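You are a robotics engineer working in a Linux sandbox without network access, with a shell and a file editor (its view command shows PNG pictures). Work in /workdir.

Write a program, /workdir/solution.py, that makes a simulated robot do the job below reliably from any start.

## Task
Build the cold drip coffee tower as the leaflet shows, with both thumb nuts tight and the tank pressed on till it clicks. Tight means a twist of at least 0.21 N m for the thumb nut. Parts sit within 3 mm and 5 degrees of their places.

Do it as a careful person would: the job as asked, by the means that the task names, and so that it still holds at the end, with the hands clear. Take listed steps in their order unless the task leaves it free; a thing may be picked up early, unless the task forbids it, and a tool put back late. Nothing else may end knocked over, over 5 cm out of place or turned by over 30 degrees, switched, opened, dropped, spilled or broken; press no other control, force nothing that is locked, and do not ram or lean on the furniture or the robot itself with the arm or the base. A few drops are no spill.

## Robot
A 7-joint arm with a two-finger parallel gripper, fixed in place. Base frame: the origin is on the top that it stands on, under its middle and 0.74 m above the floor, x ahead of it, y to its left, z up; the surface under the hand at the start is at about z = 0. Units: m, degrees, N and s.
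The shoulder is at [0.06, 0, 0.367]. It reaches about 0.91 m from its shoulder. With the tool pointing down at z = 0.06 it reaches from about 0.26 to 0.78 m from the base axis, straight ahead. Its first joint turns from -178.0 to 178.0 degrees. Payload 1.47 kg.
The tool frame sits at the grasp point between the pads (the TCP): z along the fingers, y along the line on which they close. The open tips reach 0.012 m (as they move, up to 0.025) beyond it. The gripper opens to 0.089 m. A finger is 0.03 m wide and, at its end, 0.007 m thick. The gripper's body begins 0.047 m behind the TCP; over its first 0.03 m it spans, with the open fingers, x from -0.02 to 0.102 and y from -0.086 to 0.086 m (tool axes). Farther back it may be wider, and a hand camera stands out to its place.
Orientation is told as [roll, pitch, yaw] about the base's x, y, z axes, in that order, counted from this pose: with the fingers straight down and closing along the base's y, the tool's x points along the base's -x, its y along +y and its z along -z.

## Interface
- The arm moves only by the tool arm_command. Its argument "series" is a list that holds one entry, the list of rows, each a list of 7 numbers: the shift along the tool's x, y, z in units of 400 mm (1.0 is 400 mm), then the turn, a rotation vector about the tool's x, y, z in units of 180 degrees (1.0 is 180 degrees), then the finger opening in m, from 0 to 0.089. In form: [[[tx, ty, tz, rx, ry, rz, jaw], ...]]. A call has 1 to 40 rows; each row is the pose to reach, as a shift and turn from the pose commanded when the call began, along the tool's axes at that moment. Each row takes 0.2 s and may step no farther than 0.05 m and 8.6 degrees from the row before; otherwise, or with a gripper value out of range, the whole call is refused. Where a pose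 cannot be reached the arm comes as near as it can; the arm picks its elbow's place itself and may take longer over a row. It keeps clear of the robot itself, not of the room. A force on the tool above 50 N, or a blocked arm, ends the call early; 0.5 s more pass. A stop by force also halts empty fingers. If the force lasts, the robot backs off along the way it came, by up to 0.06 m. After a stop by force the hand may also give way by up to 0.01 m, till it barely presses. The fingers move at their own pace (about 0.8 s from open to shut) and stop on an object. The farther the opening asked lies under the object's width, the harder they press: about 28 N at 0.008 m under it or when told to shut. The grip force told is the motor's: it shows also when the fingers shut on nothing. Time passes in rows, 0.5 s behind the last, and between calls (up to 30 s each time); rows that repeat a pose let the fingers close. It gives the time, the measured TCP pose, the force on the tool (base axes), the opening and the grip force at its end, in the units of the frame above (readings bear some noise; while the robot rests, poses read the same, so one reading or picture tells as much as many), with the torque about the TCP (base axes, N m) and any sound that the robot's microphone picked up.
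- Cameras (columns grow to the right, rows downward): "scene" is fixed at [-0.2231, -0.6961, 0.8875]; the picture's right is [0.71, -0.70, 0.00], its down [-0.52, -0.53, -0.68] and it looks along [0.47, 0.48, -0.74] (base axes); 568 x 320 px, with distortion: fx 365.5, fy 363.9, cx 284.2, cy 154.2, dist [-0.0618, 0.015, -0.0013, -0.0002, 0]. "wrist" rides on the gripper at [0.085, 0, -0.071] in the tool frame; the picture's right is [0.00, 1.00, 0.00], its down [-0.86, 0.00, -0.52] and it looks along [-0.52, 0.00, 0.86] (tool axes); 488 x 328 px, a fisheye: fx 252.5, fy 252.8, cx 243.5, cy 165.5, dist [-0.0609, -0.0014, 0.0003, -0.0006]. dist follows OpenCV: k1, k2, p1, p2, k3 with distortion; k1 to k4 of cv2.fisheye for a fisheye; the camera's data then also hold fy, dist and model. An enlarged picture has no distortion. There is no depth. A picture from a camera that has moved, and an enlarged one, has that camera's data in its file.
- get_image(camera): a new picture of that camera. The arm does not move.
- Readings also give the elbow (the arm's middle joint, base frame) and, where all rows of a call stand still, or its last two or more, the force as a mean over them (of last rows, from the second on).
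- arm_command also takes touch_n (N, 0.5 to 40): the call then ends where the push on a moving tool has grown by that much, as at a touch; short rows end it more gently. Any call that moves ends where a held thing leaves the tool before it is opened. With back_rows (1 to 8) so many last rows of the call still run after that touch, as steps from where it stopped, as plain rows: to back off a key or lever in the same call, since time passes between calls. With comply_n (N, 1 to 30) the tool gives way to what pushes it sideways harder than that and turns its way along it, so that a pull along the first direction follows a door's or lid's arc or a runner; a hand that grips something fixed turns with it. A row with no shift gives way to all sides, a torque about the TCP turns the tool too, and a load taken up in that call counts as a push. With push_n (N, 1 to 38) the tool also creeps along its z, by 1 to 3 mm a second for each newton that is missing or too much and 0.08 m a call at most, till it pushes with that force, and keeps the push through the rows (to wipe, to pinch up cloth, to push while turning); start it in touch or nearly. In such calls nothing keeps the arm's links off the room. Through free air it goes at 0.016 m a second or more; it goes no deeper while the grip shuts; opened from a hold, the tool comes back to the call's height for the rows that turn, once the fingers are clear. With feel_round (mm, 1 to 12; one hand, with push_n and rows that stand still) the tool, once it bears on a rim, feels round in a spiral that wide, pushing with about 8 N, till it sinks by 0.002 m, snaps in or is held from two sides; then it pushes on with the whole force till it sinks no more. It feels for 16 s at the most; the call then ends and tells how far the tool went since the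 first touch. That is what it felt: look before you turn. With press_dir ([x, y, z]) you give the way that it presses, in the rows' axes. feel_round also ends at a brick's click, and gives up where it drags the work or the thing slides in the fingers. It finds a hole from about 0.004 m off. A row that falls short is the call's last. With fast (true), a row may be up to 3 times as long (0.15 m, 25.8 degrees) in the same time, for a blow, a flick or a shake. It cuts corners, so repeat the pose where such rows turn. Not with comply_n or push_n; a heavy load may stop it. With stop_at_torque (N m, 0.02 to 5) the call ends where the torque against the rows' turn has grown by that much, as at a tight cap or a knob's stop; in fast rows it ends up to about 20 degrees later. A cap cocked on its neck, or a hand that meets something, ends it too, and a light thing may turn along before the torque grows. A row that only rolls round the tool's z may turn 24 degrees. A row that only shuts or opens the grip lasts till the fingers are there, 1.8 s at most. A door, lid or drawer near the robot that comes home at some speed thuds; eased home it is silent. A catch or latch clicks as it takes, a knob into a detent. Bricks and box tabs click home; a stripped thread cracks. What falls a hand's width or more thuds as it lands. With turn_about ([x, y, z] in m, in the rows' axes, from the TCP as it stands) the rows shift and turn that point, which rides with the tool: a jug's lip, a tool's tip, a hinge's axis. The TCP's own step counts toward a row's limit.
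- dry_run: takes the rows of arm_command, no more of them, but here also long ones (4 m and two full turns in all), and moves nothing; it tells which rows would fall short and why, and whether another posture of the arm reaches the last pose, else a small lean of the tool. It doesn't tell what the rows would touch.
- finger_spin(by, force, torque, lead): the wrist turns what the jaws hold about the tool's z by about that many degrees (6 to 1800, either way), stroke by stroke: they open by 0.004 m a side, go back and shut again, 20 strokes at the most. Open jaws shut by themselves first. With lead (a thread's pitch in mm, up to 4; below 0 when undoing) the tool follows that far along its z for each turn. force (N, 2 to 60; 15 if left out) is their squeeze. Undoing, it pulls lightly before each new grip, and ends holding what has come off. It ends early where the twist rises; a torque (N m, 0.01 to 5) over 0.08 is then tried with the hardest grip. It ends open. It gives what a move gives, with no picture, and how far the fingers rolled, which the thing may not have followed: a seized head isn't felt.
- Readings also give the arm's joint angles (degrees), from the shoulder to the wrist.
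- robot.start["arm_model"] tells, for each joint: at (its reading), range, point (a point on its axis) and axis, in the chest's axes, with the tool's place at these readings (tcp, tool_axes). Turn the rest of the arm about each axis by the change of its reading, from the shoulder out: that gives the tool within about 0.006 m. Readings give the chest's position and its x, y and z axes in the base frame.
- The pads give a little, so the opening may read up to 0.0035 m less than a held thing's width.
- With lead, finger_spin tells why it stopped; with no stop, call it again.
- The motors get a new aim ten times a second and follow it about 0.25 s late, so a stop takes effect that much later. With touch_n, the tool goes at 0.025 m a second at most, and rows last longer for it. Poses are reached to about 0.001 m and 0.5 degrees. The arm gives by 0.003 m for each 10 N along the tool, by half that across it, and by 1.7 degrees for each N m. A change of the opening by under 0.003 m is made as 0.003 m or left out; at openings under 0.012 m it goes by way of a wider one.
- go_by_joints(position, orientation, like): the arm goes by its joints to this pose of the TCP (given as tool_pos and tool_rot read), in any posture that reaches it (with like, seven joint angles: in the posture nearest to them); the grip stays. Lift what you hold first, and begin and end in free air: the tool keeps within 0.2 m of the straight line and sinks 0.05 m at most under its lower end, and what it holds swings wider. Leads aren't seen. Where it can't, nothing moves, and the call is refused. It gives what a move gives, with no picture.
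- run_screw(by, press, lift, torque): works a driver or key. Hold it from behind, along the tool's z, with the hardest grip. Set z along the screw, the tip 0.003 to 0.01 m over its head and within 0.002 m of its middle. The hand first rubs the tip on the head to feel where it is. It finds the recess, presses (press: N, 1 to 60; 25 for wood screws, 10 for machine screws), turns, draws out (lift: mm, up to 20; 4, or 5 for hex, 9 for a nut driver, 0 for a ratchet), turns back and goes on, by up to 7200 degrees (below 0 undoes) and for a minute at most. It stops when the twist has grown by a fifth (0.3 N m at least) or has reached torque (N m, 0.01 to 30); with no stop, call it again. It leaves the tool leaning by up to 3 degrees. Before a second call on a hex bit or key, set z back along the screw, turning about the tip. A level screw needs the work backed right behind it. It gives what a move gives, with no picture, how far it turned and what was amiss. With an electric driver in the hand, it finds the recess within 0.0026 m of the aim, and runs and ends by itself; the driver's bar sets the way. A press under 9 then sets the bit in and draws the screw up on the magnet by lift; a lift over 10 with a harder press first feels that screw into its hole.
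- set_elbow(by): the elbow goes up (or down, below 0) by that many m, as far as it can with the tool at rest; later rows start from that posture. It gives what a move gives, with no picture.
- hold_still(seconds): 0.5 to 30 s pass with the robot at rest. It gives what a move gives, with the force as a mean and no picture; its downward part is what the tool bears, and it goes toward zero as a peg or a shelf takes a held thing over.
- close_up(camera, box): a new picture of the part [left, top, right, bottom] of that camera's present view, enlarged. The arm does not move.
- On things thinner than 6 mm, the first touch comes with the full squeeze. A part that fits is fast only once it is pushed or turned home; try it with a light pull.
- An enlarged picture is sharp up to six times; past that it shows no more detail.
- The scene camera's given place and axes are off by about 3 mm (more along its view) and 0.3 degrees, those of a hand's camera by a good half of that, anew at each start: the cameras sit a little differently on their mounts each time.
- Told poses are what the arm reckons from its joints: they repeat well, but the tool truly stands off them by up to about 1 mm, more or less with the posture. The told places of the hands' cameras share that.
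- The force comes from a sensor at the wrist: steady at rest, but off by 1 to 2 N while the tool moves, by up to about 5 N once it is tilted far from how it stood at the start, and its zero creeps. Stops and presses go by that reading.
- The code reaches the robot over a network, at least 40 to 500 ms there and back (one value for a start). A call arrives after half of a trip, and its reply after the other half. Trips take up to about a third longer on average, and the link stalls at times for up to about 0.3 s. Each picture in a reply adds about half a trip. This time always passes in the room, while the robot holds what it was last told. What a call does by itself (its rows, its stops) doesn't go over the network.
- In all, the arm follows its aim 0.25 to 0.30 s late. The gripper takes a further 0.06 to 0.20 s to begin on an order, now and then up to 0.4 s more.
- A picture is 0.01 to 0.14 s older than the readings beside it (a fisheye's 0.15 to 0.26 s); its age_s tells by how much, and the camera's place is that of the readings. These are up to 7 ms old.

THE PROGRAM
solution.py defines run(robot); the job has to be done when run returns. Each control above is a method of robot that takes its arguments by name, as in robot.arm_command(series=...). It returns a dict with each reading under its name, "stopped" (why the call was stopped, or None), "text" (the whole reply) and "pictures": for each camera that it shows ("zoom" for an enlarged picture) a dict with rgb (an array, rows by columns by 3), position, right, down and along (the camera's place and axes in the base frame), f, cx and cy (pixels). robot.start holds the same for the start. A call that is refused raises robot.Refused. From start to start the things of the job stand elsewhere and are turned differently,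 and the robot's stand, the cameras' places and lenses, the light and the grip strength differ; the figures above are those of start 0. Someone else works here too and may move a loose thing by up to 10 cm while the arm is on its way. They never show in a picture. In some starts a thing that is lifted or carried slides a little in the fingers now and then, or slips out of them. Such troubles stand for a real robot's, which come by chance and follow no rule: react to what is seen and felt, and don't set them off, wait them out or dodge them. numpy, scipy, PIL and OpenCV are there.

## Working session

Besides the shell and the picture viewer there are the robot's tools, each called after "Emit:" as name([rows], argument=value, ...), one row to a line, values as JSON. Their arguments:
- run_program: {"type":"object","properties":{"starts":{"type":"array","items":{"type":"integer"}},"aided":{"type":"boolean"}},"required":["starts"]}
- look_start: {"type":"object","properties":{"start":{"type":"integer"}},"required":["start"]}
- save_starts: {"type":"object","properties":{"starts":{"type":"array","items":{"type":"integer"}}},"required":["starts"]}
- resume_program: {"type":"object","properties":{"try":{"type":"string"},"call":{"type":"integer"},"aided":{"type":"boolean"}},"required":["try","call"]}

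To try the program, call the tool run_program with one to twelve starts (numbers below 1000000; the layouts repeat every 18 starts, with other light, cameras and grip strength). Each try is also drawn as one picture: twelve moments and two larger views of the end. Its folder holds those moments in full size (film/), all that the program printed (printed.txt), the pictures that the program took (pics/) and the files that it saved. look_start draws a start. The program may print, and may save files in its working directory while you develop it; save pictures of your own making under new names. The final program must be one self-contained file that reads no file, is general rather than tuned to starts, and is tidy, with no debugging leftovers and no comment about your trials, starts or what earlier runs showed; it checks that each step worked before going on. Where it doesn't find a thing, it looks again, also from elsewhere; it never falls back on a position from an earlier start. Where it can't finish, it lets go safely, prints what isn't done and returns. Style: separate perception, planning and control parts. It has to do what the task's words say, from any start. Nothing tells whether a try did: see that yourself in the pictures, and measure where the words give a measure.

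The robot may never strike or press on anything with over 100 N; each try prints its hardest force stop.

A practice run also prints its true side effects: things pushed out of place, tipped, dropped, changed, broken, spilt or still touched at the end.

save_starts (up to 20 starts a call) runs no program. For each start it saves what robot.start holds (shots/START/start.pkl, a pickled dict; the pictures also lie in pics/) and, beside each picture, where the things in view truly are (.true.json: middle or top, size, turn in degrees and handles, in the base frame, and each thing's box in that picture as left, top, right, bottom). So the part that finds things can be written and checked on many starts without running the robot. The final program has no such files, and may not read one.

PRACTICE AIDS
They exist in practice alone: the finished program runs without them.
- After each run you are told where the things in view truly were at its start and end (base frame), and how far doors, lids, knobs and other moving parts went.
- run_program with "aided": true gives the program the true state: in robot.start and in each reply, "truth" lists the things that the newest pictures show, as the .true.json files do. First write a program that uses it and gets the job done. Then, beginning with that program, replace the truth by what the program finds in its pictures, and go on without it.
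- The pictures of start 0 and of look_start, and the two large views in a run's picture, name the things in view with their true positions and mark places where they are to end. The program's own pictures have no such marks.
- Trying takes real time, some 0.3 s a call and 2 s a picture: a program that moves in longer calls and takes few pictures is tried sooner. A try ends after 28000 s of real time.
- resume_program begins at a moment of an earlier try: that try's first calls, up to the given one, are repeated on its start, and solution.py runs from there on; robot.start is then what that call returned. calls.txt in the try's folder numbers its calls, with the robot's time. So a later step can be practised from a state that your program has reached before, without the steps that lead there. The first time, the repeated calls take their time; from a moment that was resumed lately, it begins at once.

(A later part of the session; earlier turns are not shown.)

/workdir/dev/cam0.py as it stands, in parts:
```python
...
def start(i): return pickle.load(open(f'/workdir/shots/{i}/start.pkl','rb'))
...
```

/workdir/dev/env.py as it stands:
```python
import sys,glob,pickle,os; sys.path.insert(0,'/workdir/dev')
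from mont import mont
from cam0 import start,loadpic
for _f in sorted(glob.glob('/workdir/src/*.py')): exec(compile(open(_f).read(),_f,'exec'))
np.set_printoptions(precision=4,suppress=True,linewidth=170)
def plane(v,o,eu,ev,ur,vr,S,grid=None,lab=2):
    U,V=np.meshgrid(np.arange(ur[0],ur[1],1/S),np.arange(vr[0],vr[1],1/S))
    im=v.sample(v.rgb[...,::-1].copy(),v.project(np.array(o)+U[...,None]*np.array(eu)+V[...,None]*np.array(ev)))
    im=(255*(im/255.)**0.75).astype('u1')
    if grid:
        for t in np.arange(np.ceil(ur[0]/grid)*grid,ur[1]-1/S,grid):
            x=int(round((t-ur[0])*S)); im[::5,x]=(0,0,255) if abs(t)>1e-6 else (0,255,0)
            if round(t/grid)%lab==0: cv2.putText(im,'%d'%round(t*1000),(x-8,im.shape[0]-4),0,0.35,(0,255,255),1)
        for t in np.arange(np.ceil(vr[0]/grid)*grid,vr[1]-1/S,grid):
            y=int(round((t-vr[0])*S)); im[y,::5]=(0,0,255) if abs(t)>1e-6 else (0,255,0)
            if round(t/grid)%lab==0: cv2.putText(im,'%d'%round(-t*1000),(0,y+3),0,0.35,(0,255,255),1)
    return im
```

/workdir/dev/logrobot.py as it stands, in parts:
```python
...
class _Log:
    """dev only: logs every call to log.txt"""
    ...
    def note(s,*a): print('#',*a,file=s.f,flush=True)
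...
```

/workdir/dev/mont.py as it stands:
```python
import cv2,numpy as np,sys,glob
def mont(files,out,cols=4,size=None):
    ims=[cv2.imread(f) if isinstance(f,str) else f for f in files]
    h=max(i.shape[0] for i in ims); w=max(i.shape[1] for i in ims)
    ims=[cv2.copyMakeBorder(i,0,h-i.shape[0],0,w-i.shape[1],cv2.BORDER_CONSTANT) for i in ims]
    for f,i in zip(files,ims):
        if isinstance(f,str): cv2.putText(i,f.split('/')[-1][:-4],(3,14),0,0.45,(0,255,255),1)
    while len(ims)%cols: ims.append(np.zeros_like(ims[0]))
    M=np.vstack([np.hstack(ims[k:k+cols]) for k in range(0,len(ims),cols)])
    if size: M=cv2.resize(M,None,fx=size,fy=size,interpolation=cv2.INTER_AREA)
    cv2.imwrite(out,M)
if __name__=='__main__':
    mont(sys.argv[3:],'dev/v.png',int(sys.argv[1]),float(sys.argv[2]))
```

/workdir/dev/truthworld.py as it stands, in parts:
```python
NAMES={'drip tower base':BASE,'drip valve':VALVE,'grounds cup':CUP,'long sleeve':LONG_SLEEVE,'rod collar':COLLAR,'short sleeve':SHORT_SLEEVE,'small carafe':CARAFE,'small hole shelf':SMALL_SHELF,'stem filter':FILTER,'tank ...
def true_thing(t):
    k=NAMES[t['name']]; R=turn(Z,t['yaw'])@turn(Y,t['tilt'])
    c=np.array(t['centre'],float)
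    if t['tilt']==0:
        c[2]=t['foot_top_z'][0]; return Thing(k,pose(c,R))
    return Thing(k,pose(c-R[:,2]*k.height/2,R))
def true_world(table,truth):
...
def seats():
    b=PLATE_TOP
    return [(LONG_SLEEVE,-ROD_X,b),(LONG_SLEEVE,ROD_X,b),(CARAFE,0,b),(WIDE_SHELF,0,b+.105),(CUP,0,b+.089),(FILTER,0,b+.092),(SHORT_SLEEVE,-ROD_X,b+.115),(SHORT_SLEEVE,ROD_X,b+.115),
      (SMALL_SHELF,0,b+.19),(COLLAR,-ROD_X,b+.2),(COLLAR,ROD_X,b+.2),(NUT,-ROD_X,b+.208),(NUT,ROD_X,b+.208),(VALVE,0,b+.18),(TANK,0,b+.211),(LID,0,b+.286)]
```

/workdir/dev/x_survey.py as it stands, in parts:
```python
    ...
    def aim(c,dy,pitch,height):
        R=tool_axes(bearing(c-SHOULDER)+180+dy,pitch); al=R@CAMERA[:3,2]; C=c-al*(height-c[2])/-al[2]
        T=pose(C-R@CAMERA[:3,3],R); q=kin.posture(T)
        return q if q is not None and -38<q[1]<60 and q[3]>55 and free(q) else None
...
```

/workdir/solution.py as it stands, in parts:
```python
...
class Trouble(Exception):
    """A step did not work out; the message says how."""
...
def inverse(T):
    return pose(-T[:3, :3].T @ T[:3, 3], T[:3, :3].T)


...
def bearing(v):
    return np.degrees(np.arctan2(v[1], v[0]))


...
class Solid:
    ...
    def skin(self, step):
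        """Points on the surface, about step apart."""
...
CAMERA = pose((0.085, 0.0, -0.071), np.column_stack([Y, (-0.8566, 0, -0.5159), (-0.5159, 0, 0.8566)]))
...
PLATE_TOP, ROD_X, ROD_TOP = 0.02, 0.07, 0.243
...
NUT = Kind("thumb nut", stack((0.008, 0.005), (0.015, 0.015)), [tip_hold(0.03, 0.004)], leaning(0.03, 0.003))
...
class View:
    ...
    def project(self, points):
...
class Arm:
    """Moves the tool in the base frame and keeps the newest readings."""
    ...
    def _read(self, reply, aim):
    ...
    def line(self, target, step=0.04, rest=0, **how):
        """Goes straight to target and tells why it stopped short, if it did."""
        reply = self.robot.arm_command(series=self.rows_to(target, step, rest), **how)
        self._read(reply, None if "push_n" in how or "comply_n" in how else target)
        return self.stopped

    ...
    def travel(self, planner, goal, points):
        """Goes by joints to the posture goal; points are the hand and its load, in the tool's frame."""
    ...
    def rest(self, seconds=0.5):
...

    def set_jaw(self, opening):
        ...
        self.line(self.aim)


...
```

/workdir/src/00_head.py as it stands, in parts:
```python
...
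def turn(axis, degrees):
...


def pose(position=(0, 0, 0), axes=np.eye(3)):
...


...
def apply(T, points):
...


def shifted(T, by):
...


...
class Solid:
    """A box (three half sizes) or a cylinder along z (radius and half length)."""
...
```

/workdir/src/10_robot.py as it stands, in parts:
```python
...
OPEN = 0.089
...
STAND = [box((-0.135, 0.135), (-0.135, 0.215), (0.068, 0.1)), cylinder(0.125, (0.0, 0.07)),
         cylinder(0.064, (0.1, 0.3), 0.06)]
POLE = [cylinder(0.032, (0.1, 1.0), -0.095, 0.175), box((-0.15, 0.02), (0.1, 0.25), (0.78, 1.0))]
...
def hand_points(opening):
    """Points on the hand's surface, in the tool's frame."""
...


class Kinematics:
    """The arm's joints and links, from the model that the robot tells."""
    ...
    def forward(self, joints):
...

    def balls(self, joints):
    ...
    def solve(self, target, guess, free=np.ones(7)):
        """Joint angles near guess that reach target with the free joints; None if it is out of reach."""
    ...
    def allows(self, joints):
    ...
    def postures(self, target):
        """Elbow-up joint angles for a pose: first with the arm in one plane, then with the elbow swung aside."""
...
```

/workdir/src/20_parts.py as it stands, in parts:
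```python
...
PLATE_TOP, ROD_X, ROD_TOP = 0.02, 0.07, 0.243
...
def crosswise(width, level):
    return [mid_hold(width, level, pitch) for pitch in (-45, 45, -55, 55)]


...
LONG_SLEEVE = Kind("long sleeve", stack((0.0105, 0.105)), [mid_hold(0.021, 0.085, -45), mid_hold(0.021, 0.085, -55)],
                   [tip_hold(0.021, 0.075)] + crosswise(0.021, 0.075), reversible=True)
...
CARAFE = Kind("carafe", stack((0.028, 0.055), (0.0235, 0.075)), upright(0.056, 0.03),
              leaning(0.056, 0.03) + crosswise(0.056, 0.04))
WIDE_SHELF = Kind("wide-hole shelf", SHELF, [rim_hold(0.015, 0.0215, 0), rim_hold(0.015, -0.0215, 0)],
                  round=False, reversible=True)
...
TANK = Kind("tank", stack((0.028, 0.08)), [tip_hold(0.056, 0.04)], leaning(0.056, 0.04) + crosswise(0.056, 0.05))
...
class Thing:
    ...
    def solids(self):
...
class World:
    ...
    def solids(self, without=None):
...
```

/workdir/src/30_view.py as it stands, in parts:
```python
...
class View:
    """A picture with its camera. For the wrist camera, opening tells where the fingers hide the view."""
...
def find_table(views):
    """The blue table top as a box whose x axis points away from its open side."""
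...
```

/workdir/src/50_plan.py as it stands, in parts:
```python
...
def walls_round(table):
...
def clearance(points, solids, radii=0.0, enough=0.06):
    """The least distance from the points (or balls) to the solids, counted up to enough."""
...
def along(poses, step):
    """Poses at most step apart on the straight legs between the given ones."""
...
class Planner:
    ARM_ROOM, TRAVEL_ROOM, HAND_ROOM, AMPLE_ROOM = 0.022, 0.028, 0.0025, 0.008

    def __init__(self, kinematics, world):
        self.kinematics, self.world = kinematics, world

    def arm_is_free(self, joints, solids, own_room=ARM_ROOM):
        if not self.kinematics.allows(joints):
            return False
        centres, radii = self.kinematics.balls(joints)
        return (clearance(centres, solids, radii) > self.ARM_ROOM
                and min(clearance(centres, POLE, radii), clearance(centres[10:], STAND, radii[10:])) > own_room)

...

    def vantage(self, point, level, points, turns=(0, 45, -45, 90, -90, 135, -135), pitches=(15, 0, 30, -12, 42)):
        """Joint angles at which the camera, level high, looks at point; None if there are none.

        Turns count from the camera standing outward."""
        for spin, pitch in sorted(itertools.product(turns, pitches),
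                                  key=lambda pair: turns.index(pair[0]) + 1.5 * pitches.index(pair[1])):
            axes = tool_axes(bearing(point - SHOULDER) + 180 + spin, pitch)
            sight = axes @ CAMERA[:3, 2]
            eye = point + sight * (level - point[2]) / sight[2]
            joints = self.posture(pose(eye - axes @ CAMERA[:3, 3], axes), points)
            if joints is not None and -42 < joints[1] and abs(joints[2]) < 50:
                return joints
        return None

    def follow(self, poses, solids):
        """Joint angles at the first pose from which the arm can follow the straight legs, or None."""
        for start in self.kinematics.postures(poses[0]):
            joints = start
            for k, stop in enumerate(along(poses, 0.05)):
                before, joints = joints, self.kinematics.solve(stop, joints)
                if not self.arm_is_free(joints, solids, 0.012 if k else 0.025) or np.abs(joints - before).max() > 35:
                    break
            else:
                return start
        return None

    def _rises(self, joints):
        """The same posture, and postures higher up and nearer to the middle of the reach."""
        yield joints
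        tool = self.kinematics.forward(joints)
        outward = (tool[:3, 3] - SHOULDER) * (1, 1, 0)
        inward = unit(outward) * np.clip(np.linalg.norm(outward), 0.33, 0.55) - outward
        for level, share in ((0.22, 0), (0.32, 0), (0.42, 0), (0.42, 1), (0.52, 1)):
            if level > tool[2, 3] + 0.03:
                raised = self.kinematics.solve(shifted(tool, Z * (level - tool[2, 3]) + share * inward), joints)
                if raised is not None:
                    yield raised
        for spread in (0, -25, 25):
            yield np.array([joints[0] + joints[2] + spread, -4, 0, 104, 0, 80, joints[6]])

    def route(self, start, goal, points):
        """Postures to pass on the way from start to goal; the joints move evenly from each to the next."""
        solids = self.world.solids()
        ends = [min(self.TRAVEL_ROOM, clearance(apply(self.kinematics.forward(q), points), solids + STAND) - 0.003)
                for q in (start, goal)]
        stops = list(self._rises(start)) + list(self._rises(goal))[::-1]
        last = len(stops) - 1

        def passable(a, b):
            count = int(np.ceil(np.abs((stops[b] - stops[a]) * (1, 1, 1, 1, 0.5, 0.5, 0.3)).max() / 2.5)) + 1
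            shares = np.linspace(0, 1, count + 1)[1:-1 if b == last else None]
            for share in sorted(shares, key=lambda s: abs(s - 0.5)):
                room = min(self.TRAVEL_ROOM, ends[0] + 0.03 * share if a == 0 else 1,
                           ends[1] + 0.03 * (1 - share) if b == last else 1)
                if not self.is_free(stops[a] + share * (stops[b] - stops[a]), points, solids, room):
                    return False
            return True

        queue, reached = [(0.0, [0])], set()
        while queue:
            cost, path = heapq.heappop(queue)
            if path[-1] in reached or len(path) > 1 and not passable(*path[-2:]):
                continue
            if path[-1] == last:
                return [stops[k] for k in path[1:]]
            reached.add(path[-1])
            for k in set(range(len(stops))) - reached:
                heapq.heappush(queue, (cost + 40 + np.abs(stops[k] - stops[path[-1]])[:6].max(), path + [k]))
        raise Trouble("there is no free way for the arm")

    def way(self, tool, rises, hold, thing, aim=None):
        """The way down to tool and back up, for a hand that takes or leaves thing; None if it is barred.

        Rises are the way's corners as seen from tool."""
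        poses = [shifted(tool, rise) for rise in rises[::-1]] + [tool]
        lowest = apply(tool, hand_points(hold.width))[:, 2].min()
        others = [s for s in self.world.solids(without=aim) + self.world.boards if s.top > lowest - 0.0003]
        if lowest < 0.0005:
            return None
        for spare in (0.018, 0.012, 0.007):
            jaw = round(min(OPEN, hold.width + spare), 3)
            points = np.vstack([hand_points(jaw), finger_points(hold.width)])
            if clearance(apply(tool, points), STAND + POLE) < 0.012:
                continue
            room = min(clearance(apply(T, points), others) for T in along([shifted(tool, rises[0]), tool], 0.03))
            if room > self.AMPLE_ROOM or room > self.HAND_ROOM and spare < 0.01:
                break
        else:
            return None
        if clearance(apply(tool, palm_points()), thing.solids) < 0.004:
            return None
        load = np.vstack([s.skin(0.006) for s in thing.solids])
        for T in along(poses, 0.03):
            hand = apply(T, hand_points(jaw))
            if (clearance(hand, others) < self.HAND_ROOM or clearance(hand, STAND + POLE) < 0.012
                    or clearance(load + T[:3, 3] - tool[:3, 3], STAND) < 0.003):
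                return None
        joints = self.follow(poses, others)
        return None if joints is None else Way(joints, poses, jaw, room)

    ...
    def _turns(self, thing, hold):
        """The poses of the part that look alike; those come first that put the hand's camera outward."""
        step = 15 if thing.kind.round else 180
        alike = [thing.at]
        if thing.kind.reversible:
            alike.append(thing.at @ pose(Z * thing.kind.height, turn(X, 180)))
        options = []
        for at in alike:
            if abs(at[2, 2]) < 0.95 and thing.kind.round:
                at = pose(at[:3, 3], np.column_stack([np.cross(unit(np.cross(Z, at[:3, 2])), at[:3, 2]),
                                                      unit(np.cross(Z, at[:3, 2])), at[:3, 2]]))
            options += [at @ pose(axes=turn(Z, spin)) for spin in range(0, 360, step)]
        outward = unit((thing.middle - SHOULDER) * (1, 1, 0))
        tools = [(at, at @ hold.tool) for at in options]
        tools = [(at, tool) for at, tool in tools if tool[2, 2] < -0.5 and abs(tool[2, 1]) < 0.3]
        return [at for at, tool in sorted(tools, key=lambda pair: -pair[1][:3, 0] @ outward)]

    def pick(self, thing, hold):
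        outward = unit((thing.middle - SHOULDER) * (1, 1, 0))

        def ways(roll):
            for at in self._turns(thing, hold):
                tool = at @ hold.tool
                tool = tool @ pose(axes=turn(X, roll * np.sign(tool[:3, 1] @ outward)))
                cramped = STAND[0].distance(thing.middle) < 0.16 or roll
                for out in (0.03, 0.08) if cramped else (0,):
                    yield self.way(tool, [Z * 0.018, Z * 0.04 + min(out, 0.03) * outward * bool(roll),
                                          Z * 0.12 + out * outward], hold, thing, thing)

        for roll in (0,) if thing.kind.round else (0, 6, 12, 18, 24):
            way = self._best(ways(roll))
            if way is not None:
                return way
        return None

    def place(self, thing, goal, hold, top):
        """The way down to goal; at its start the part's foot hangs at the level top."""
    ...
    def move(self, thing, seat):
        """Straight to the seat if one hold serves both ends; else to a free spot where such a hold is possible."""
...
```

```bash
cd /workdir; cat > /tmp/t.py <<'E'
exec(open('/workdir/dev/env.py').read()); exec(open('/workdir/dev/truthworld.py').read())
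d=pickle.load(open('runs/011_start39/survey.pkl','rb')); table=Solid(*d['table']); w=true_world(table,d['truth']); kin=Kinematics(d['start']); pl=Planner(kin,w)
q=np.array(d['start']['joint angles']); print(q,kin.allows(q),kin.forward(q)[:3,3]); B,R=kin.balls(q); print(clearance(B,POLE,R),clearance(B,w.solids(),R),clearance(apply(kin.forward(q),hand_points(OPEN)),w.solids()))
for s in w.fixtures[3:]: print(s.at[:3,3],s.half,s.top, s.at[:3,2])
d=pickle.load(open('runs/011_start53/survey.pkl','rb')); table=Solid(*d['table']); w=true_world(table,d['truth']); w.fixtures.pop(); kin=Kinematics(d['start']); pl=Planner(kin,w)
for x in (-1,1): w.built.append(Thing(LONG_SLEEVE,w.base.at@pose((x*ROD_X,0,0.02))))
def show(T,zs):
    for q in kin.postures(shifted(T,Z*zs[0])):
        out=[]
        for z in zs:
            q=kin.solve(shifted(T,Z*z),q)
            if q is None: break
            B,R=kin.balls(q); out.append('%s p%.0f s%.0f w%.0f'%(np.round(q).astype(int).tolist(),1000*clearance(B,POLE,R),1000*clearance(B[10:],STAND,R[10:]),1000*clearance(B,w.solids(),R)))
        print(' | '.join(out[::2]))
T=w.base.at@pose((0,0,0.02),turn(Z,-30))@CARAFE.fitting[0].tool; show(T,np.linspace(0.25,0,7))
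E
python3 /tmp/t.py
```

```text
[  44.9  -12.2  -10.2  125.3   -2.3   66.7 -144.3] True [0.4017 0.2296 0.3534]
0.02700769660782182 0.06 0.06
[ 0.5615 -0.108   0.129 ] (0.21, 0.003, 0.15) 0.2604038105676658 [0.5   0.    0.866]
[ 0.6325 -0.108   0.09  ] (np.float64(0.21), np.float64(0.0485), np.float64(0.09)) 0.18 [0. 0. 1.]
[-58, -55, 0, 159, 0, 76, -104] p-62 s60 w60 | [-58, -51, 0, 171, 0, 59, -104] p-49 s60 w60 | [-58, -33, 0, 179, 0, 34, -104] p23 s60 w60 | [-58, 1, 0, 178, 0, 1, -104] p60 s31 w23
[-71, -56, 11, 159, 9, 77, -114] p-81 s60 w60 | [-70, -52, 14, 171, 12, 60, -114] p-61 s60 w60 | [-69, -34, 17, 179, 16, 35, -114] p26 s60 w60 | [-71, 1, 11, 178, -7, 1, -99] p60 s30 w25
[-44, -56, -11, 159, -9, 77, -94] p-48 s60 w60 | [-46, -52, -14, 171, -12, 60, -94] p-43 s60 w60 | [-47, -34, -17, 179, -16, 35, -94] p21 s60 w60 | [-45, 1, -11, 178, 7, 1, -109] p60 s30 w20
[-85, -59, 21, 159, 18, 79, -123] p-21 s60 w60 | [-82, -55, 27, 170, 24, 64, -124] p-24 s60 w60 | [-81, -37, 34, 178, 33, 39, -125] p32 s60 w60 | [-86, 1, 22, 178, -18, 1, -93] p60 s27 w28
[-31, -59, -21, 159, -18, 79, -84] p-7 s60 w60 | [-33, -55, -27, 170, -24, 64, -84] p-10 s60 w60 | [-35, -37, -34, 178, -33, 39, -83] p27 s60 w60 | [-29, 1, -22, 178, 18, 1, -115] p60 s29 w18
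[-98, -65, 30, 158, 27, 84, -133] p49 s60 w60 | [-95, -62, 39, 169, 36, 70, -134] p43 s60 w60 | [-95, -44, 53, 176, 49, 47, -136] p60 s60 w60 | [-99, 2, 31, 177, -28, 2, -86] p60 s26 w32
[-18, -65, -30, 158, -27, 84, -74] p15 s60 w60 | [-21, -62, -39, 169, -36, 70, -74] p14 s60 w60 | [-21, -44, -53, 176, -49, 47, -72] p35 s60 w60 | [-17, 2, -31, 177, 28, 2, -122] p60 s22 w15
[-111, -72, 37, 157, 34, 91, -143] p60 s60 w60 | [-107, -71, 49, 168, 46, 80, -144] p60 s60 w60 | [-107, -60, 68, 174, 65, 62, -147] p60 s60 w60 | [-131, -42, 102, 170, 90, 41, -161] p60 s12 w11
[-5, -72, -37, 157, -34, 91, -64] p12 s60 w60 | [-9, -71, -49, 168, -46, 80, -64] p16 s60 w60 | [-9, -60, -68, 174, -65, 62, -61] p22 s60 w60 | [15, -42, -102, 170, -90, 41, -47] p23 s51 w38
[-123, -81, 41, 155, 41, 100, -153] p60 s60 w60 | [-118, -84, 55, 166, 55, 92, -153] p60 s60 w60 | [-115, -80, 76, 172, 75, 82, -153] p60 s60 w60 | [-122, -74, 103, 170, 100, 72, -158] p60 s9 w11
[8, -81, -41, 155, -41, 100, -55] p9 s60 w60 | [2, -84, -55, 166, -55, 92, -55] p7 s60 w60 | [-1, -80, -76, 172, -75, 82, -55] p8 s60 w60 | [6, -74, -103, 170, -100, 72, -49] p9 s48 w40
[20, -91, -43, 154, -46, 110, -45] p20 s60 w60 | [13, -99, -58, 164, -61, 107, -47] p12 s60 w60 | [4, -101, -81, 171, -83, 102, -51] p8 s60 w60 | [0, -96, -107, 171, -108, 94, -54] p7 s43 w42
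[32, -101, -42, 152, -50, 121, -36] p30 s60 w60 | [23, -114, -57, 163, -65, 122, -40] p25 s60 w60 | [7, -123, -84, 171, -90, 123, -50] p15 s60 w60 | [-8, -115, -115, 173, -117, 112, -61] p18 s37 w45
```

```bash
cd /workdir; cat > dev/why.py <<'E'
import collections
WHY=collections.Counter()
def _prof(frame,event,arg):
    if event=='return' and frame.f_code.co_name in('way','follow','passable','arm_is_free','is_free','posture'):
        bad=arg is None or arg is False or isinstance(arg,np.bool_) and not arg
        WHY[(frame.f_code.co_name,frame.f_lineno,'bad' if bad else 'ok')]+=1
def why(fn):
    WHY.clear(); sys.setprofile(_prof)
    try: r=fn()
    except Trouble as e: r=e
    sys.setprofile(None); L=open('/workdir/src/50_plan.py').read().split('\n')
    for k,n in sorted(WHY.items()): print('  ',k,n,L[k[1]-2].strip()[:90] if k[2]=='bad' else '')
    return r
def layout(run):
    d=pickle.load(open(f'/workdir/runs/{run}/survey.pkl','rb')); table=Solid(*d['table']); w=true_world(table,d['truth']); kin=Kinematics(start(0)); return d,w,kin,Planner(kin,w)
E
cat > /tmp/t.py <<'E'
exec(open('/workdir/dev/env.py').read()); exec(open('/workdir/dev/truthworld.py').read()); exec(open('/workdir/dev/why.py').read())
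d,w,kin,pl=layout('011_start39'); q=np.array(start(3)['joint angles']); print(q,kin.allows(q))
th=[t for t in w.loose if t.kind is LONG_SLEEVE][0]; m=pl.move(th,w.base.at@pose((-0.07,0,0.02))); print(m.pick.joints,m.place.joints)
print(why(lambda:pl.route(q,m.pick.joints,hand_points(0.04)[::3])))
for k in (WIDE_SHELF,TANK):
    th=[t for t in w.loose if t.kind is k][0]; w.loose=[t for t in w.loose if t is th or t.kind not in (LONG_SLEEVE,CARAFE)]
    print(k.name,why(lambda:pl.pick(th,k.fitting[0] if k is WIDE_SHELF else k.fetching[-4])) is not None)
d,w,kin,pl=layout('011_start53'); w.fixtures.pop()
for x in (-1,1): w.built.append(Thing(LONG_SLEEVE,w.base.at@pose((x*ROD_X,0,0.02))))
th=[t for t in w.loose if t.kind is CARAFE][0]
print(why(lambda:pl.move(th,w.base.at@pose((0,0,0.02)))))
E
python3 /tmp/t.py
```

```text
[  86.    60.9 -114.2  124.4   52.8   91.2  134.7] True
[ 41.6659  52.3654   0.      60.4258  -2.5172 112.1377  -3.2945] [ -9.6588  -7.7097   0.     123.3238  -0.4661 109.3803  -0.6055]
   ('arm_is_free', 60, 'bad') 11 centres, radii = self.kinematics.balls(joints)
   ('arm_is_free', 60, 'ok') 170 
   ('is_free', 65, 'bad') 11 points = apply(self.kinematics.forward(joints), points)
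   ('is_free', 65, 'ok') 170 
   ('passable', 130, 'bad') 11 if not self.is_free(stops[a] + share * (stops[b] - stops[a]), points, solids, room):
there is no free way for the arm
   ('way', 163, 'bad') 20 else:
wide-hole shelf False
   ('way', 153, 'bad') 2 if lowest < 0.0005:
   ('way', 163, 'bad') 1 else:
tank False
   ('arm_is_free', 58, 'bad') 18 if not self.kinematics.allows(joints):
   ('arm_is_free', 60, 'bad') 82 centres, radii = self.kinematics.balls(joints)
   ('arm_is_free', 60, 'ok') 188 
   ('follow', 99, 'bad') 8 return start
   ('way', 163, 'bad') 112 else:
   ('way', 173, 'bad') 8 joints = self.follow(poses, others)
the hand cannot bring the carafe to its place
```

```bash
cd /workdir; python3 - <<'E'
s=open('src/50_plan.py').read()
s=s.replace('''        for spread in (0, -25, 25):
''','''        if abs(joints[2]) > 20:
            yield np.array([joints[0], 0, joints[2], 102, 0, 78, joints[6]])
        for spread in (0, -25, 25):
''').replace("spread, -4, 0, 104, 0, 80,","spread, 0, 0, 102, 0, 78,")
s=s.replace("return (clearance(centres, solids, radii) > self.ARM_ROOM","return (clearance(centres, solids + [self.world.table], radii) > self.ARM_ROOM")
s=s.replace("tool[2, 2] < -0.5 and","tool[2, 2] < -0.15 and").replace("(0, 6, 12, 18, 24)","(0, 6, 12, 18, 24, 30)").replace("STAND + POLE) < 0.012","STAND + POLE) < self.OWN_ROOM")
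s=s.replace("ARM_ROOM, TRAVEL_ROOM, HAND_ROOM, AMPLE_ROOM = 0.022, 0.028, 0.0025, 0.008","ARM_ROOM, TRAVEL_ROOM, HAND_ROOM, AMPLE_ROOM, OWN_ROOM = 0.022, 0.028, 0.0025, 0.008, 0.009")
open('src/50_plan.py','w').write(s)
s=open('src/20_parts.py').read()
s=s.replace("for pitch in (-45, 45, -55, 55)]","for pitch in (-45, -35, 55, 65, 75)]")
open('src/20_parts.py','w').write(s)
E
cat > /tmp/t.py <<'E'
exec(open('/workdir/dev/env.py').read()); exec(open('/workdir/dev/truthworld.py').read()); exec(open('/workdir/dev/why.py').read())
d,w,kin,pl=layout('011_start53'); w.fixtures.pop()
for x in (-1,1): w.built.append(Thing(LONG_SLEEVE,w.base.at@pose((x*ROD_X,0,0.02))))
th=[t for t in w.loose if t.kind is CARAFE][0]
def follow(poses,solids):
    print('tool',np.round(poses[0][:3,0],2),np.round(poses[0][:3,2],2))
    for start in kin.postures(poses[0]):
        q=start; out=[]
        B,R=kin.balls(q)
        if clearance(B,POLE,R)<0.025: continue
        for k,stop in enumerate(along(poses,0.05)):
            q=kin.solve(stop,q)
            if q is None: break
            B,R=kin.balls(q); out.append('%d/%d p%.0f s%.0f w%.0f'%(q[3],q[4],1000*clearance(B,POLE,R),1000*clearance(B[10:],STAND,R[10:]),1000*clearance(B,solids,R)))
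        print('  ',int(start[2]),' | '.join(out[-3:]))
pl.follow=follow
why(lambda:pl.move(th,w.base.at@pose((0,0,0.02))))
E
python3 /tmp/t.py;  python3 dev/plan_test.py 3
```

```text
tool [ 0.52 -0.86  0.  ] [ 0.  0. -1.]
   29 175/49 p60 s60 w60 | 175/55 p60 s34 w51 | 177/-28 p60 s26 w32
   36 173/64 p60 s60 w60 | 173/76 p60 s33 w50 | 169/90 p60 s12 w11
   40 172/75 p60 s60 w60 | 172/87 p60 s33 w50 | 170/100 p60 s9 w11
   42 171/82 p60 s58 w60 | 172/95 p60 s21 w50 | 171/107 p60 s-7 w11
   41 170/89 p60 s44 w60 | 173/104 p60 s5 w50 | 173/117 p60 s-20 w11
   -41 170/-89 p15 s60 w60 | 173/-104 p17 s54 w60 | 172/-117 p18 s37 w45
tool [ 0.28 -0.96  0.  ] [ 0.  0. -1.]
   29 175/49 p60 s60 w60 | 175/55 p60 s34 w51 | 177/-28 p60 s26 w32
   36 173/64 p60 s60 w60 | 173/76 p60 s33 w50 | 169/90 p60 s12 w11
   40 172/75 p60 s60 w60 | 172/87 p60 s33 w50 | 170/100 p60 s9 w11
   42 171/82 p60 s58 w60 | 172/95 p60 s21 w50 | 171/107 p60 s-7 w11
   41 170/89 p60 s44 w60 | 173/104 p60 s5 w50 | 173/117 p60 s-20 w11
   -41 170/-89 p15 s60 w60 | 173/-104 p17 s54 w60 | 172/-117 p18 s37 w45
tool [ 0.02 -1.    0.  ] [ 0.  0. -1.]
   29 175/49 p60 s60 w60 | 175/55 p60 s34 w51 | 177/-28 p60 s26 w32
   36 173/64 p60 s60 w60 | 173/76 p60 s33 w50 | 169/90 p60 s12 w11
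   40 172/75 p60 s60 w60 | 172/87 p60 s33 w50 | 170/100 p60 s9 w11
   42 171/82 p60 s58 w60 | 172/95 p60 s21 w50 | 171/107 p60 s-7 w11
   41 170/89 p60 s44 w60 | 173/104 p60 s5 w50 | 173/117 p60 s-20 w11
   -41 170/-89 p15 s60 w60 | 173/-104 p17 s54 w60 | 172/-117 p18 s37 w45
tool [-0.48 -0.87  0.  ] [ 0.  0. -1.]
   29 175/49 p60 s60 w60 | 175/55 p60 s34 w51 | 177/-28 p60 s26 w32
   36 173/64 p60 s60 w60 | 173/76 p60 s33 w50 | 169/90 p60 s12 w11
   40 172/75 p60 s60 w60 | 172/87 p60 s33 w50 | 170/100 p60 s9 w11
   42 171/82 p60 s58 w60 | 172/95 p60 s21 w50 | 171/107 p60 s-7 w11
   41 170/89 p60 s44 w60 | 173/104 p60 s5 w50 | 173/117 p60 s-20 w11
   -41 170/-89 p15 s60 w60 | 173/-104 p17 s54 w60 | 172/-117 p18 s37 w45
tool [0.48 0.87 0.  ] [ 0.  0. -1.]
   29 175/49 p60 s60 w60 | 175/55 p60 s34 w51 | 177/-27 p60 s26 w32
   36 173/64 p60 s60 w60 | 173/76 p60 s33 w50 | 169/90 p60 s12 w11
   -41 170/-89 p15 s60 w60 | 173/-104 p17 s54 w60 | 172/-117 p18 s37 w45
tool [-0.02  1.    0.  ] [ 0.  0. -1.]
   42 171/82 p60 s58 w60 | 172/95 p60 s21 w50 | 171/108 p60 s-7 w11
   41 170/89 p60 s44 w60 | 173/104 p60 s5 w50 | 173/117 p60 s-20 w11
   -41 170/-89 p15 s60 w60 | 173/-104 p17 s54 w60 | 172/-117 p18 s37 w45
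tool [-0.28  0.96  0.  ] [ 0.  0. -1.]
   36 173/64 p60 s60 w60 | 173/76 p60 s33 w50 | 169/90 p60 s12 w11
   40 172/75 p60 s60 w60 | 172/87 p60 s33 w50 | 170/100 p60 s9 w11
   42 171/82 p60 s58 w60 | 172/95 p60 s21 w50 | 171/108 p60 s-7 w11
   41 170/89 p60 s44 w60 | 173/104 p60 s5 w50 | 173/117 p60 s-20 w11
   -41 170/-89 p15 s60 w60 | 173/-104 p17 s54 w60 | 172/-117 p18 s37 w45
tool [-0.52  0.86  0.  ] [ 0.  0. -1.]
   29 175/49 p60 s60 w60 | 175/55 p60 s34 w51 | 177/-27 p60 s26 w32
   36 173/64 p60 s60 w60 | 173/76 p60 s33 w50 | 169/90 p60 s12 w11
   40 172/75 p60 s60 w60 | 172/87 p60 s33 w50 | 170/100 p60 s9 w11
   42 171/82 p60 s58 w60 | 172/95 p60 s21 w50 | 171/108 p60 s-7 w11
   41 170/89 p60 s44 w60 | 173/104 p60 s5 w50 | 173/117 p60 s-20 w11
   -41 170/-89 p15 s60 w60 | 173/-104 p17 s54 w60 | 172/-117 p18 s37 w45
   ('follow', 7, 'bad') 8 
   ('way', 165, 'bad') 112 else:
   ('way', 175, 'bad') 8 joints = self.follow(poses, others)
3 20s !!! long sleeve: there is no free way for the arm | !!! long sleeve: there is no free way for the arm | !!! carafe: there is no free way for the arm | !!! wide-hole shelf: there is no free way for the arm | !!! grounds cup: there is no free way for the arm | !!! stem filter: there is no free way for the arm | !!! short sleeve: there is no free way for the arm | !!! short sleeve: there is no free way for the arm | !!! small-hole shelf: there is no free way for the arm | !!! collar: there is no free way for the arm | !!! collar: the hand cannot get at the collar | !!! thumb nut: there is no free way for the arm | !!! thumb nut: there is no free way for the arm | !!! drip valve: there is no free way for the arm | !!! tank: the hand cannot get at the tank | !!! lid: there is no free way for the arm
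```

```bash
cd /workdir; sed -i 's/np.abs(joints - before).max() > 35/np.abs(joints - before).max() > 90/' src/50_plan.py; cat > /tmp/t.py <<'E'
exec(open('/workdir/dev/env.py').read()); exec(open('/workdir/dev/truthworld.py').read()); exec(open('/workdir/dev/why.py').read())
for i in range(18):
    s=start(i); kin=Kinematics(s); P=s['pictures']; table=find_table([View(P['scene']),View(P['wrist'],OPEN)]); q=np.array(s['joint angles']); B,R=kin.balls(q)
    print(i,q,np.round(s['tool_pos'],2),'pole %.0f wall %.0f stand %.0f'%(1000*clearance(B,POLE,R),1000*clearance(B,walls_round(table),R),1000*clearance(B[10:],STAND,R[10:])),kin.allows(q))
d,w,kin,pl=layout('011_start39'); q=np.array(start(3)['joint angles'])
for g in pl._rises(q):
    print(np.round(g),[ '%.0f/%.0f'%(1000*clearance(kin.balls(q+(g-q)*t)[0],POLE,R),1000*clearance(kin.balls(q+(g-q)*t)[0],w.solids(),R)) for t in np.linspace(0,1,8)])
E
python3 /tmp/t.py; ls shots/3/pics
```

```text
0 [-66.8 -18.    4.2 137.3   1.5  60.7 116.4] [ 0.23 -0.33  0.32] pole 60 wall 60 stand 60 True
1 [ -90.    39.2  102.4  118.7  -39.8   75.3 -152.2] [ 0.51 -0.02  0.33] pole 60 wall 60 stand 60 True
2 [  74.3  -24.5  -50.8  133.3  -21.    64.2 -144.6] [0.43 0.12 0.32] pole 54 wall 60 stand 60 True
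3 [  86.    60.9 -114.2  124.4   52.8   91.2  134.7] [ 0.46 -0.01  0.34] pole 16 wall 60 stand 60 True
4 [-88.6  -4.3   2.2 123.1   0.2  61.2  93.5] [ 0.09 -0.44  0.32] pole 60 wall 60 stand 60 True
5 [-102.2  -54.1   69.1  127.3   49.8   82.9  126.2] [ 0.45 -0.09  0.31] pole 60 wall 60 stand 60 True
6 [  89.7  -30.1  -70.4  133.3  -32.4   61.9 -141.2] [0.45 0.09 0.28] pole 60 wall 60 stand 60 True
7 [  64.5  -28.8  -37.3  146.7  -20.    58.5 -138.4] [0.36 0.14 0.28] pole 41 wall 60 stand 60 True
8 [ -92.1   45.9  108.4  125.8  -44.4   77.1 -144.2] [0.48 0.   0.31] pole 60 wall 60 stand 60 True
9 [  89.3  -28.7  -71.6  134.3  -31.8   59.7 -142.5] [0.45 0.09 0.27] pole 60 wall 60 stand 60 True
10 [  37.1   -1.1    5.5  116.8    0.1   64.2 -137.5] [0.4  0.31 0.34] pole 27 wall 60 stand 60 True
11 [-97.4 -53.   68.3 126.9  48.4  82.8 131.1] [ 0.46 -0.07  0.32] pole 60 wall 60 stand 60 True
12 [-60.7 -24.6   4.8 145.3   2.3  59.3 122.6] [ 0.25 -0.28  0.3 ] pole 60 wall 60 stand 60 True
13 [  53.5  -40.   -41.9  137.6  -26.3   76.  -154.1] [0.39 0.01 0.35] pole 31 wall 60 stand 60 True
14 [-80.2 -12.1   5.1 131.5   1.3  60.5 104.6] [ 0.17 -0.39  0.32] pole 60 wall 60 stand 60 True
15 [  69.8  -35.3  -50.1  147.3  -30.5   60.8 -138.5] [0.38 0.09 0.27] pole 48 wall 60 stand 60 True
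16 [  50.6  -22.7    6.   140.4    2.6   62.3 -125.1] [0.25 0.3  0.32] pole 29 wall 60 stand 60 True
17 [-63.7   4.6  -2.1 116.5   0.2  58.9 114.1] [ 0.26 -0.44  0.3 ] pole 60 wall 60 stand 60 True
[  86.   61. -114.  124.   53.   91.  135.] ['16/60', '16/60', '16/60', '16/60', '16/60', '16/60', '16/60', '16/60']
[  84.   56. -121.  113.   46.  100.  137.] ['16/60', '16/60', '17/60', '17/60', '17/60', '17/60', '18/60', '18/60']
[  84.   56. -121.  113.   46.  100.  137.] ['16/60', '16/60', '17/60', '17/60', '17/60', '17/60', '18/60', '18/60']
[  80.   46. -124.   94.   40.  111.  142.] ['16/60', '17/60', '17/60', '18/60', '19/60', '20/60', '21/60', '22/60']
[  86.    0. -114.  102.    0.   78.  135.] ['16/60', '22/60', '29/60', '37/60', '47/60', '57/60', '60/60', '60/60']
[-28.   0.   0. 102.   0.  78. 135.] ['16/60', '18/60', '31/60', '27/60', '39/60', '60/60', '60/60', '60/60']
[-53.   0.   0. 102.   0.  78. 135.] ['16/60', '20/60', '27/60', '33/60', '58/60', '60/60', '60/60', '60/60']
[ -3.   0.   0. 102.   0.  78. 135.] ['16/60', '17/60', '25/60', '28/60', '28/60', '37/60', '53/60', '60/60']
000_scene.json
000_scene.png
000_scene.true.json
000_wrist.json
000_wrist.png
000_wrist.true.json
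```

```bash
cd /workdir; python3 - <<'E'
s=open('src/50_plan.py').read()
old=s[s.index("    def arm_is_free"):s.index("    def vantage")]
new='''    def arm_margin(self, joints, solids, own_room=ARM_ROOM):
        """How much more room the arm's links have than they need."""
        if not self.kinematics.allows(joints):
            return -1.0
        centres, radii = self.kinematics.balls(joints)
        own = min(clearance(centres, POLE, radii), clearance(centres[10:], STAND, radii[10:]))
        return min(clearance(centres, solids + [self.world.table], radii) - self.ARM_ROOM, own - own_room)

    def hand_margin(self, tool, points, solids):
        return clearance(apply(tool, points), solids + STAND + POLE + [self.world.table]) - self.TRAVEL_ROOM

    def posture(self, target, points):
        """Joint angles that put the tool at target in free air, or None."""
        solids = self.world.solids()
        if self.hand_margin(target, points, solids) < 0:
            return None
        return next((q for q in self.kinematics.postures(target) if self.arm_margin(q, solids) > 0.003), None)

'''
s=s.replace(old,new)
s=s.replace("if not self.arm_is_free(joints, solids, 0.012 if k else 0.025) or","if self.arm_margin(joints, solids, 0.012 if k else 0.025) < 0 or")
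old=s[s.index("        ends = [min(self.TRAVEL_ROOM"):s.index("        queue, reached")]
new='''        stops = list(self._rises(start)) + list(self._rises(goal))[::-1]
        last = len(stops) - 1

        def margins(joints):
            return np.array([self.arm_margin(joints, solids),
                             self.hand_margin(self.kinematics.forward(joints), points, solids)])

        first_lack, last_lack = (np.maximum(0.002 - margins(end), 0) for end in (start, goal))

        def passable(a, b):
            count = int(np.ceil(np.abs((stops[b] - stops[a]) * (1, 1, 1, 1, 0.5, 0.5, 0.3)).max() / 2.5)) + 1
            for share in sorted(np.linspace(0, 1, count + 1)[1:], key=lambda s: abs(s - 0.5)):
                excused = np.maximum(first_lack * (a == 0) * (1 - share ** 2),
                                     last_lack * (b == last) * (1 - (1 - share) ** 2))
                if (margins(stops[a] + share * (stops[b] - stops[a])) + excused).min() < 0:
                    return False
            return True

'''
s=s.replace(old,new)
open('src/50_plan.py','w').write(s)
E
sed -i "s/'arm_is_free','is_free',//" dev/why.py
(python3 dev/plan_test.py 0 3 > /tmp/a.txt 2>&1 &  python3 dev/plan_test.py 14 17 > /tmp/b.txt 2>&1; wait); cat /tmp/a.txt /tmp/b.txt
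```

```text
0 24s thumb n* h1 7/23 s0/0 r31 | tank* h9 4/60 s0/0 r12
3 25s !!! collar: the hand cannot get at the collar | !!! tank: the hand cannot get at the tank
14 33s collar h3 14/8 s0/0 r21 | thumb n* h1 26/60 s0/0 r11 | tank* h3 37/60 s-29/0 r21
17 41s !!! carafe: there is no free way for the arm | stem fi h0 3/26 s15/27 r22 | !!! thumb nut: there is no free way for the arm | tank* h3 60/60 s-30/0 r21
```

```bash
cd /workdir; cat > dev/x_aided.py <<'E'

import os
def run(robot):
    robot=_Log(robot); arm=Arm(robot); S=_pk.load(open(SURVEY,'rb')) if os.path.exists(SURVEY) else print('no file access')
    kin=Kinematics(START0 if 'arm_model' not in robot.start else robot.start); data=[]; last={}
    def pic(cam='wrist',box=None):
        r=robot.get_image(camera=cam) if box is None else robot.close_up(camera=cam,box=[float(b) for b in box])
        last['truth']=r.get('truth',[]); return r['pictures']['zoom' if box else cam]
    W=pic()
    def zoom(c,half):
        v=View(W); v.at=arm.at@CAMERA; u=v.project(np.array(c)); h=max(40,252*half/np.linalg.norm(v.eye-c))
        if not (20<u[0]<468 and 20<u[1]<300): return None
        return pic(box=np.clip([u[0]-h,u[1]-h,u[0]+h,u[1]+h],0,[488,328,488,328]).tolist())
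    def see(th,stage,extra=()):
        arm.rest(); p=zoom(th.middle,max(th.kind.height/2,th.kind.radius)+0.02) or pic()
        c=[t for t in last['truth'] if NAMES.get(t['name']) is th.kind]
        t=min(c,key=lambda t:np.linalg.norm(t['centre']-th.middle)) if c else None
        robot.note(stage,th.kind.name,t and (t['centre'],t['yaw'],t['tilt'],t['foot_top_z']),'expected',np.round(th.middle,4))
        data.append(dict(stage=stage,kind=th.kind.name,pic=p,truth=t,at=th.at.copy(),opening=arm.opening,extra=[zoom(c,h) for c,h in extra],full=pic()))
        _pk.dump(data,open('steps.pkl','wb'))
        return t
    table=Solid(*S['table']); world=true_world(table,S['truth']); pl=Planner(kin,world)
    B=world.base.at
    if BASEFIX is not None: B=world.base.at=pose(B[:3,3]+BASEFIX[:3],turn(Z,bearing(B[:3,0])+BASEFIX[3]))
    def legs(poses,**k):
        for T in poses:
            if arm.line(T,**k): robot.note('stopped',arm.stopped); return arm.stopped
    def settle(T):
        arm.rest(); err=T@inverse(arm.at); arm.line(pose(arm.aim[:3,3]+T[:3,3]-arm.at[:3,3],err[:3,:3]@arm.aim[:3,:3]))
    def carry(th,m):
        kind=th.kind
        arm.set_jaw(m.pick.jaw); arm.travel(pl,m.pick.joints,hand_points(m.pick.jaw)[::3])
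        t=see(th,'hover')
        if t is not None and np.linalg.norm(t['centre']-th.middle)>0.003:
            robot.note('MOVED'); th.at=true_thing(t).at; return None
        legs(m.pick.poses[1:-1]); t=see(th,'near')
        if t is not None and np.linalg.norm(t['centre']-th.middle)>0.003:
            robot.note('MOVED'); th.at=true_thing(t).at; legs(m.pick.poses[-2::-1]); return None
        legs(m.pick.poses[-1:],touch_n=8)
        arm.set_jaw(max(0,m.hold.width-0.012)); legs(m.pick.poses[-2::-1]); world.loose.remove(th)
        held=Thing(kind,arm.at@inverse(m.hold.tool)); see(held,'lifted')
        load=apply(inverse(m.hold.tool),np.vstack([s.skin(0.008) for s in kind.solids]))
        arm.travel(pl,m.place.joints,np.vstack([hand_points(m.hold.width)[::3],load]))
        held.at=arm.at@inverse(m.hold.tool); t=see(held,'above',[(apply(B,(x,0,ROD_TOP)),0.02) for x in (-ROD_X,ROD_X)] if m.final else [])
        if arm.opening<m.hold.width-0.008: raise Trouble('lost it')
        fix=np.zeros(3)
        if t is not None and np.linalg.norm(t['centre']-held.middle)>0.0018: fix=(held.middle-t['centre']); robot.note('fix',fix)
        top,end=(shifted(T,fix) for T in m.place.poses)
        arm.line(top); settle(top); end=pose(end[:3,3]+arm.aim[:3,3]-top[:3,3],arm.aim[:3,:3])
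        if kind is NUT and m.final:
            arm.line(end,touch_n=4); arm.rest(); held.at=arm.at@inverse(m.hold.tool); see(held,'onrod')
            for k in range(4):
                arm._read(robot.finger_spin(by=720,force=15,torque=0.3,lead=1.25),None); see(held,'spun')
                if arm.stopped or 'twist' in arm.reply['text']: break
            arm.jaw=m.place.jaw
        else:
            arm.line(shifted(end,-Z*0.004),touch_n=5); arm.rest(); robot.note('down to',np.round((arm.at[:3,3]-end[:3,3])*1000,1),arm.force)
            if kind is TANK and m.final:
                for f in (10,20,30,38): arm.line(arm.aim,rest=8,push_n=f); robot.note('push',f,np.round((arm.at[:3,3]-end[:3,3])*1000,1),arm.force)
        arm.set_jaw(m.place.jaw)
        new=Thing(kind,m.goal); arm.line(shifted(arm.aim,Z*(top[2,3]-arm.aim[2,3]))); t=see(new,'placed')
        if m.final: world.built.append(new)
        else: world.loose.append(new)
        return m.final
    for n,(kind,x,z) in enumerate(seats()):
        seat=B@pose((x,0,z))
        if n<FIRST:
            world.loose.remove([t for t in world.loose if t.kind is kind][0]); world.built.append(Thing(kind,seat)); continue
        robot.note('=== STEP',n,kind.name,'call',robot.n)
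        for k in range(5):
            c=[t for t in world.loose if t.kind is kind]; th=c[0] if k==0 else c[-1] if done is False else th
            done=carry(th,pl.move(th,seat))
            if done: break
SURVEY='/workdir/runs/010_start18/survey.pkl'; FIRST=0; BASEFIX=None
E
cat src/*.py dev/logrobot.py dev/truthworld.py dev/x_aided.py > solution.py
```

```text
(no output)
```

Emit:
run_program(starts=[18], aided=true)

```text
start 18: the program ran to its end; ended at 1157 s after 709 calls; force stops 0; side effects: none; picture: runs/012_start18/film.png
truly, at the start (base frame, m): drip tower base middle [0.288, -0.136, 0.122], turned 6.0 degrees; long sleeve middle [0.433, 0.217, 0.063], turned -90.0 degrees; short sleeve middle [0.226, 0.234, 0.038], turned 131.0 degrees; rod collar middle [0.31, 0.28, 0.004], turned 12.0 degrees; long sleeve middle [0.433, 0.147, 0.063], turned -90.0 degrees; short sleeve middle [0.326, 0.072, 0.038], turned -84.0 degrees; rod collar middle [0.39, 0.209, 0.014], turned 26.0 degrees; wide hole shelf middle [0.174, 0.05, 0.025], turned -96.0 degrees; small hole shelf middle [0.261, 0.041, 0.025], turned -96.0 degrees; small carafe middle [0.261, -0.36, 0.037], turned 158.0 degrees; grounds cup middle [0.306, -0.65, 0.033], turned -175.0 degrees; stem filter middle [0.263, -0.515, 0.038], turned 104.0 degrees; drip valve middle [0.155, -0.29, 0.02], turned -180.0 degrees; tank lid middle [0.106, -0.38, 0.015], turned 102.0 degrees; thumb nut middle [0.523, 0.137, 0.008], turned -123.0 degrees; thumb nut middle [0.344, -0.026, 0.009], turned -122.0 degrees
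truly, at the end (base frame, m): drip tower base middle [0.289, -0.135, 0.122], turned 6.0 degrees; long sleeve middle [0.22, -0.143, 0.075], turned 179.0 degrees; short sleeve middle [0.358, -0.128, 0.174], turned 28.0 degrees; short sleeve middle [0.219, -0.142, 0.175], turned 177.0 degrees; wide hole shelf middle [0.289, -0.136, 0.132], turned -174.0 degrees; small hole shelf middle [0.289, -0.135, 0.217], turned -174.0 degrees; small carafe middle [0.288, -0.136, 0.059], turned -158.0 degrees; grounds cup middle [0.289, -0.136, 0.142], turned -145.0 degrees; drip valve middle [0.288, -0.135, 0.222], turned -130.0 degrees; tank lid middle [0.288, -0.136, 0.316], turned 157.0 degrees; thumb nut middle [0.219, -0.143, 0.239], turned 29.0 degrees; thumb nut middle [0.358, -0.127, 0.237], turned -169.0 degrees; water tank middle [0.292, -0.138, 0.262], turned -159.0 degrees; leaflet middle [0.548, -0.301, 0.133], turned -87.0 degrees; shelf rest middle [0.218, 0.046, 0.01], turned -96.0 degrees
```

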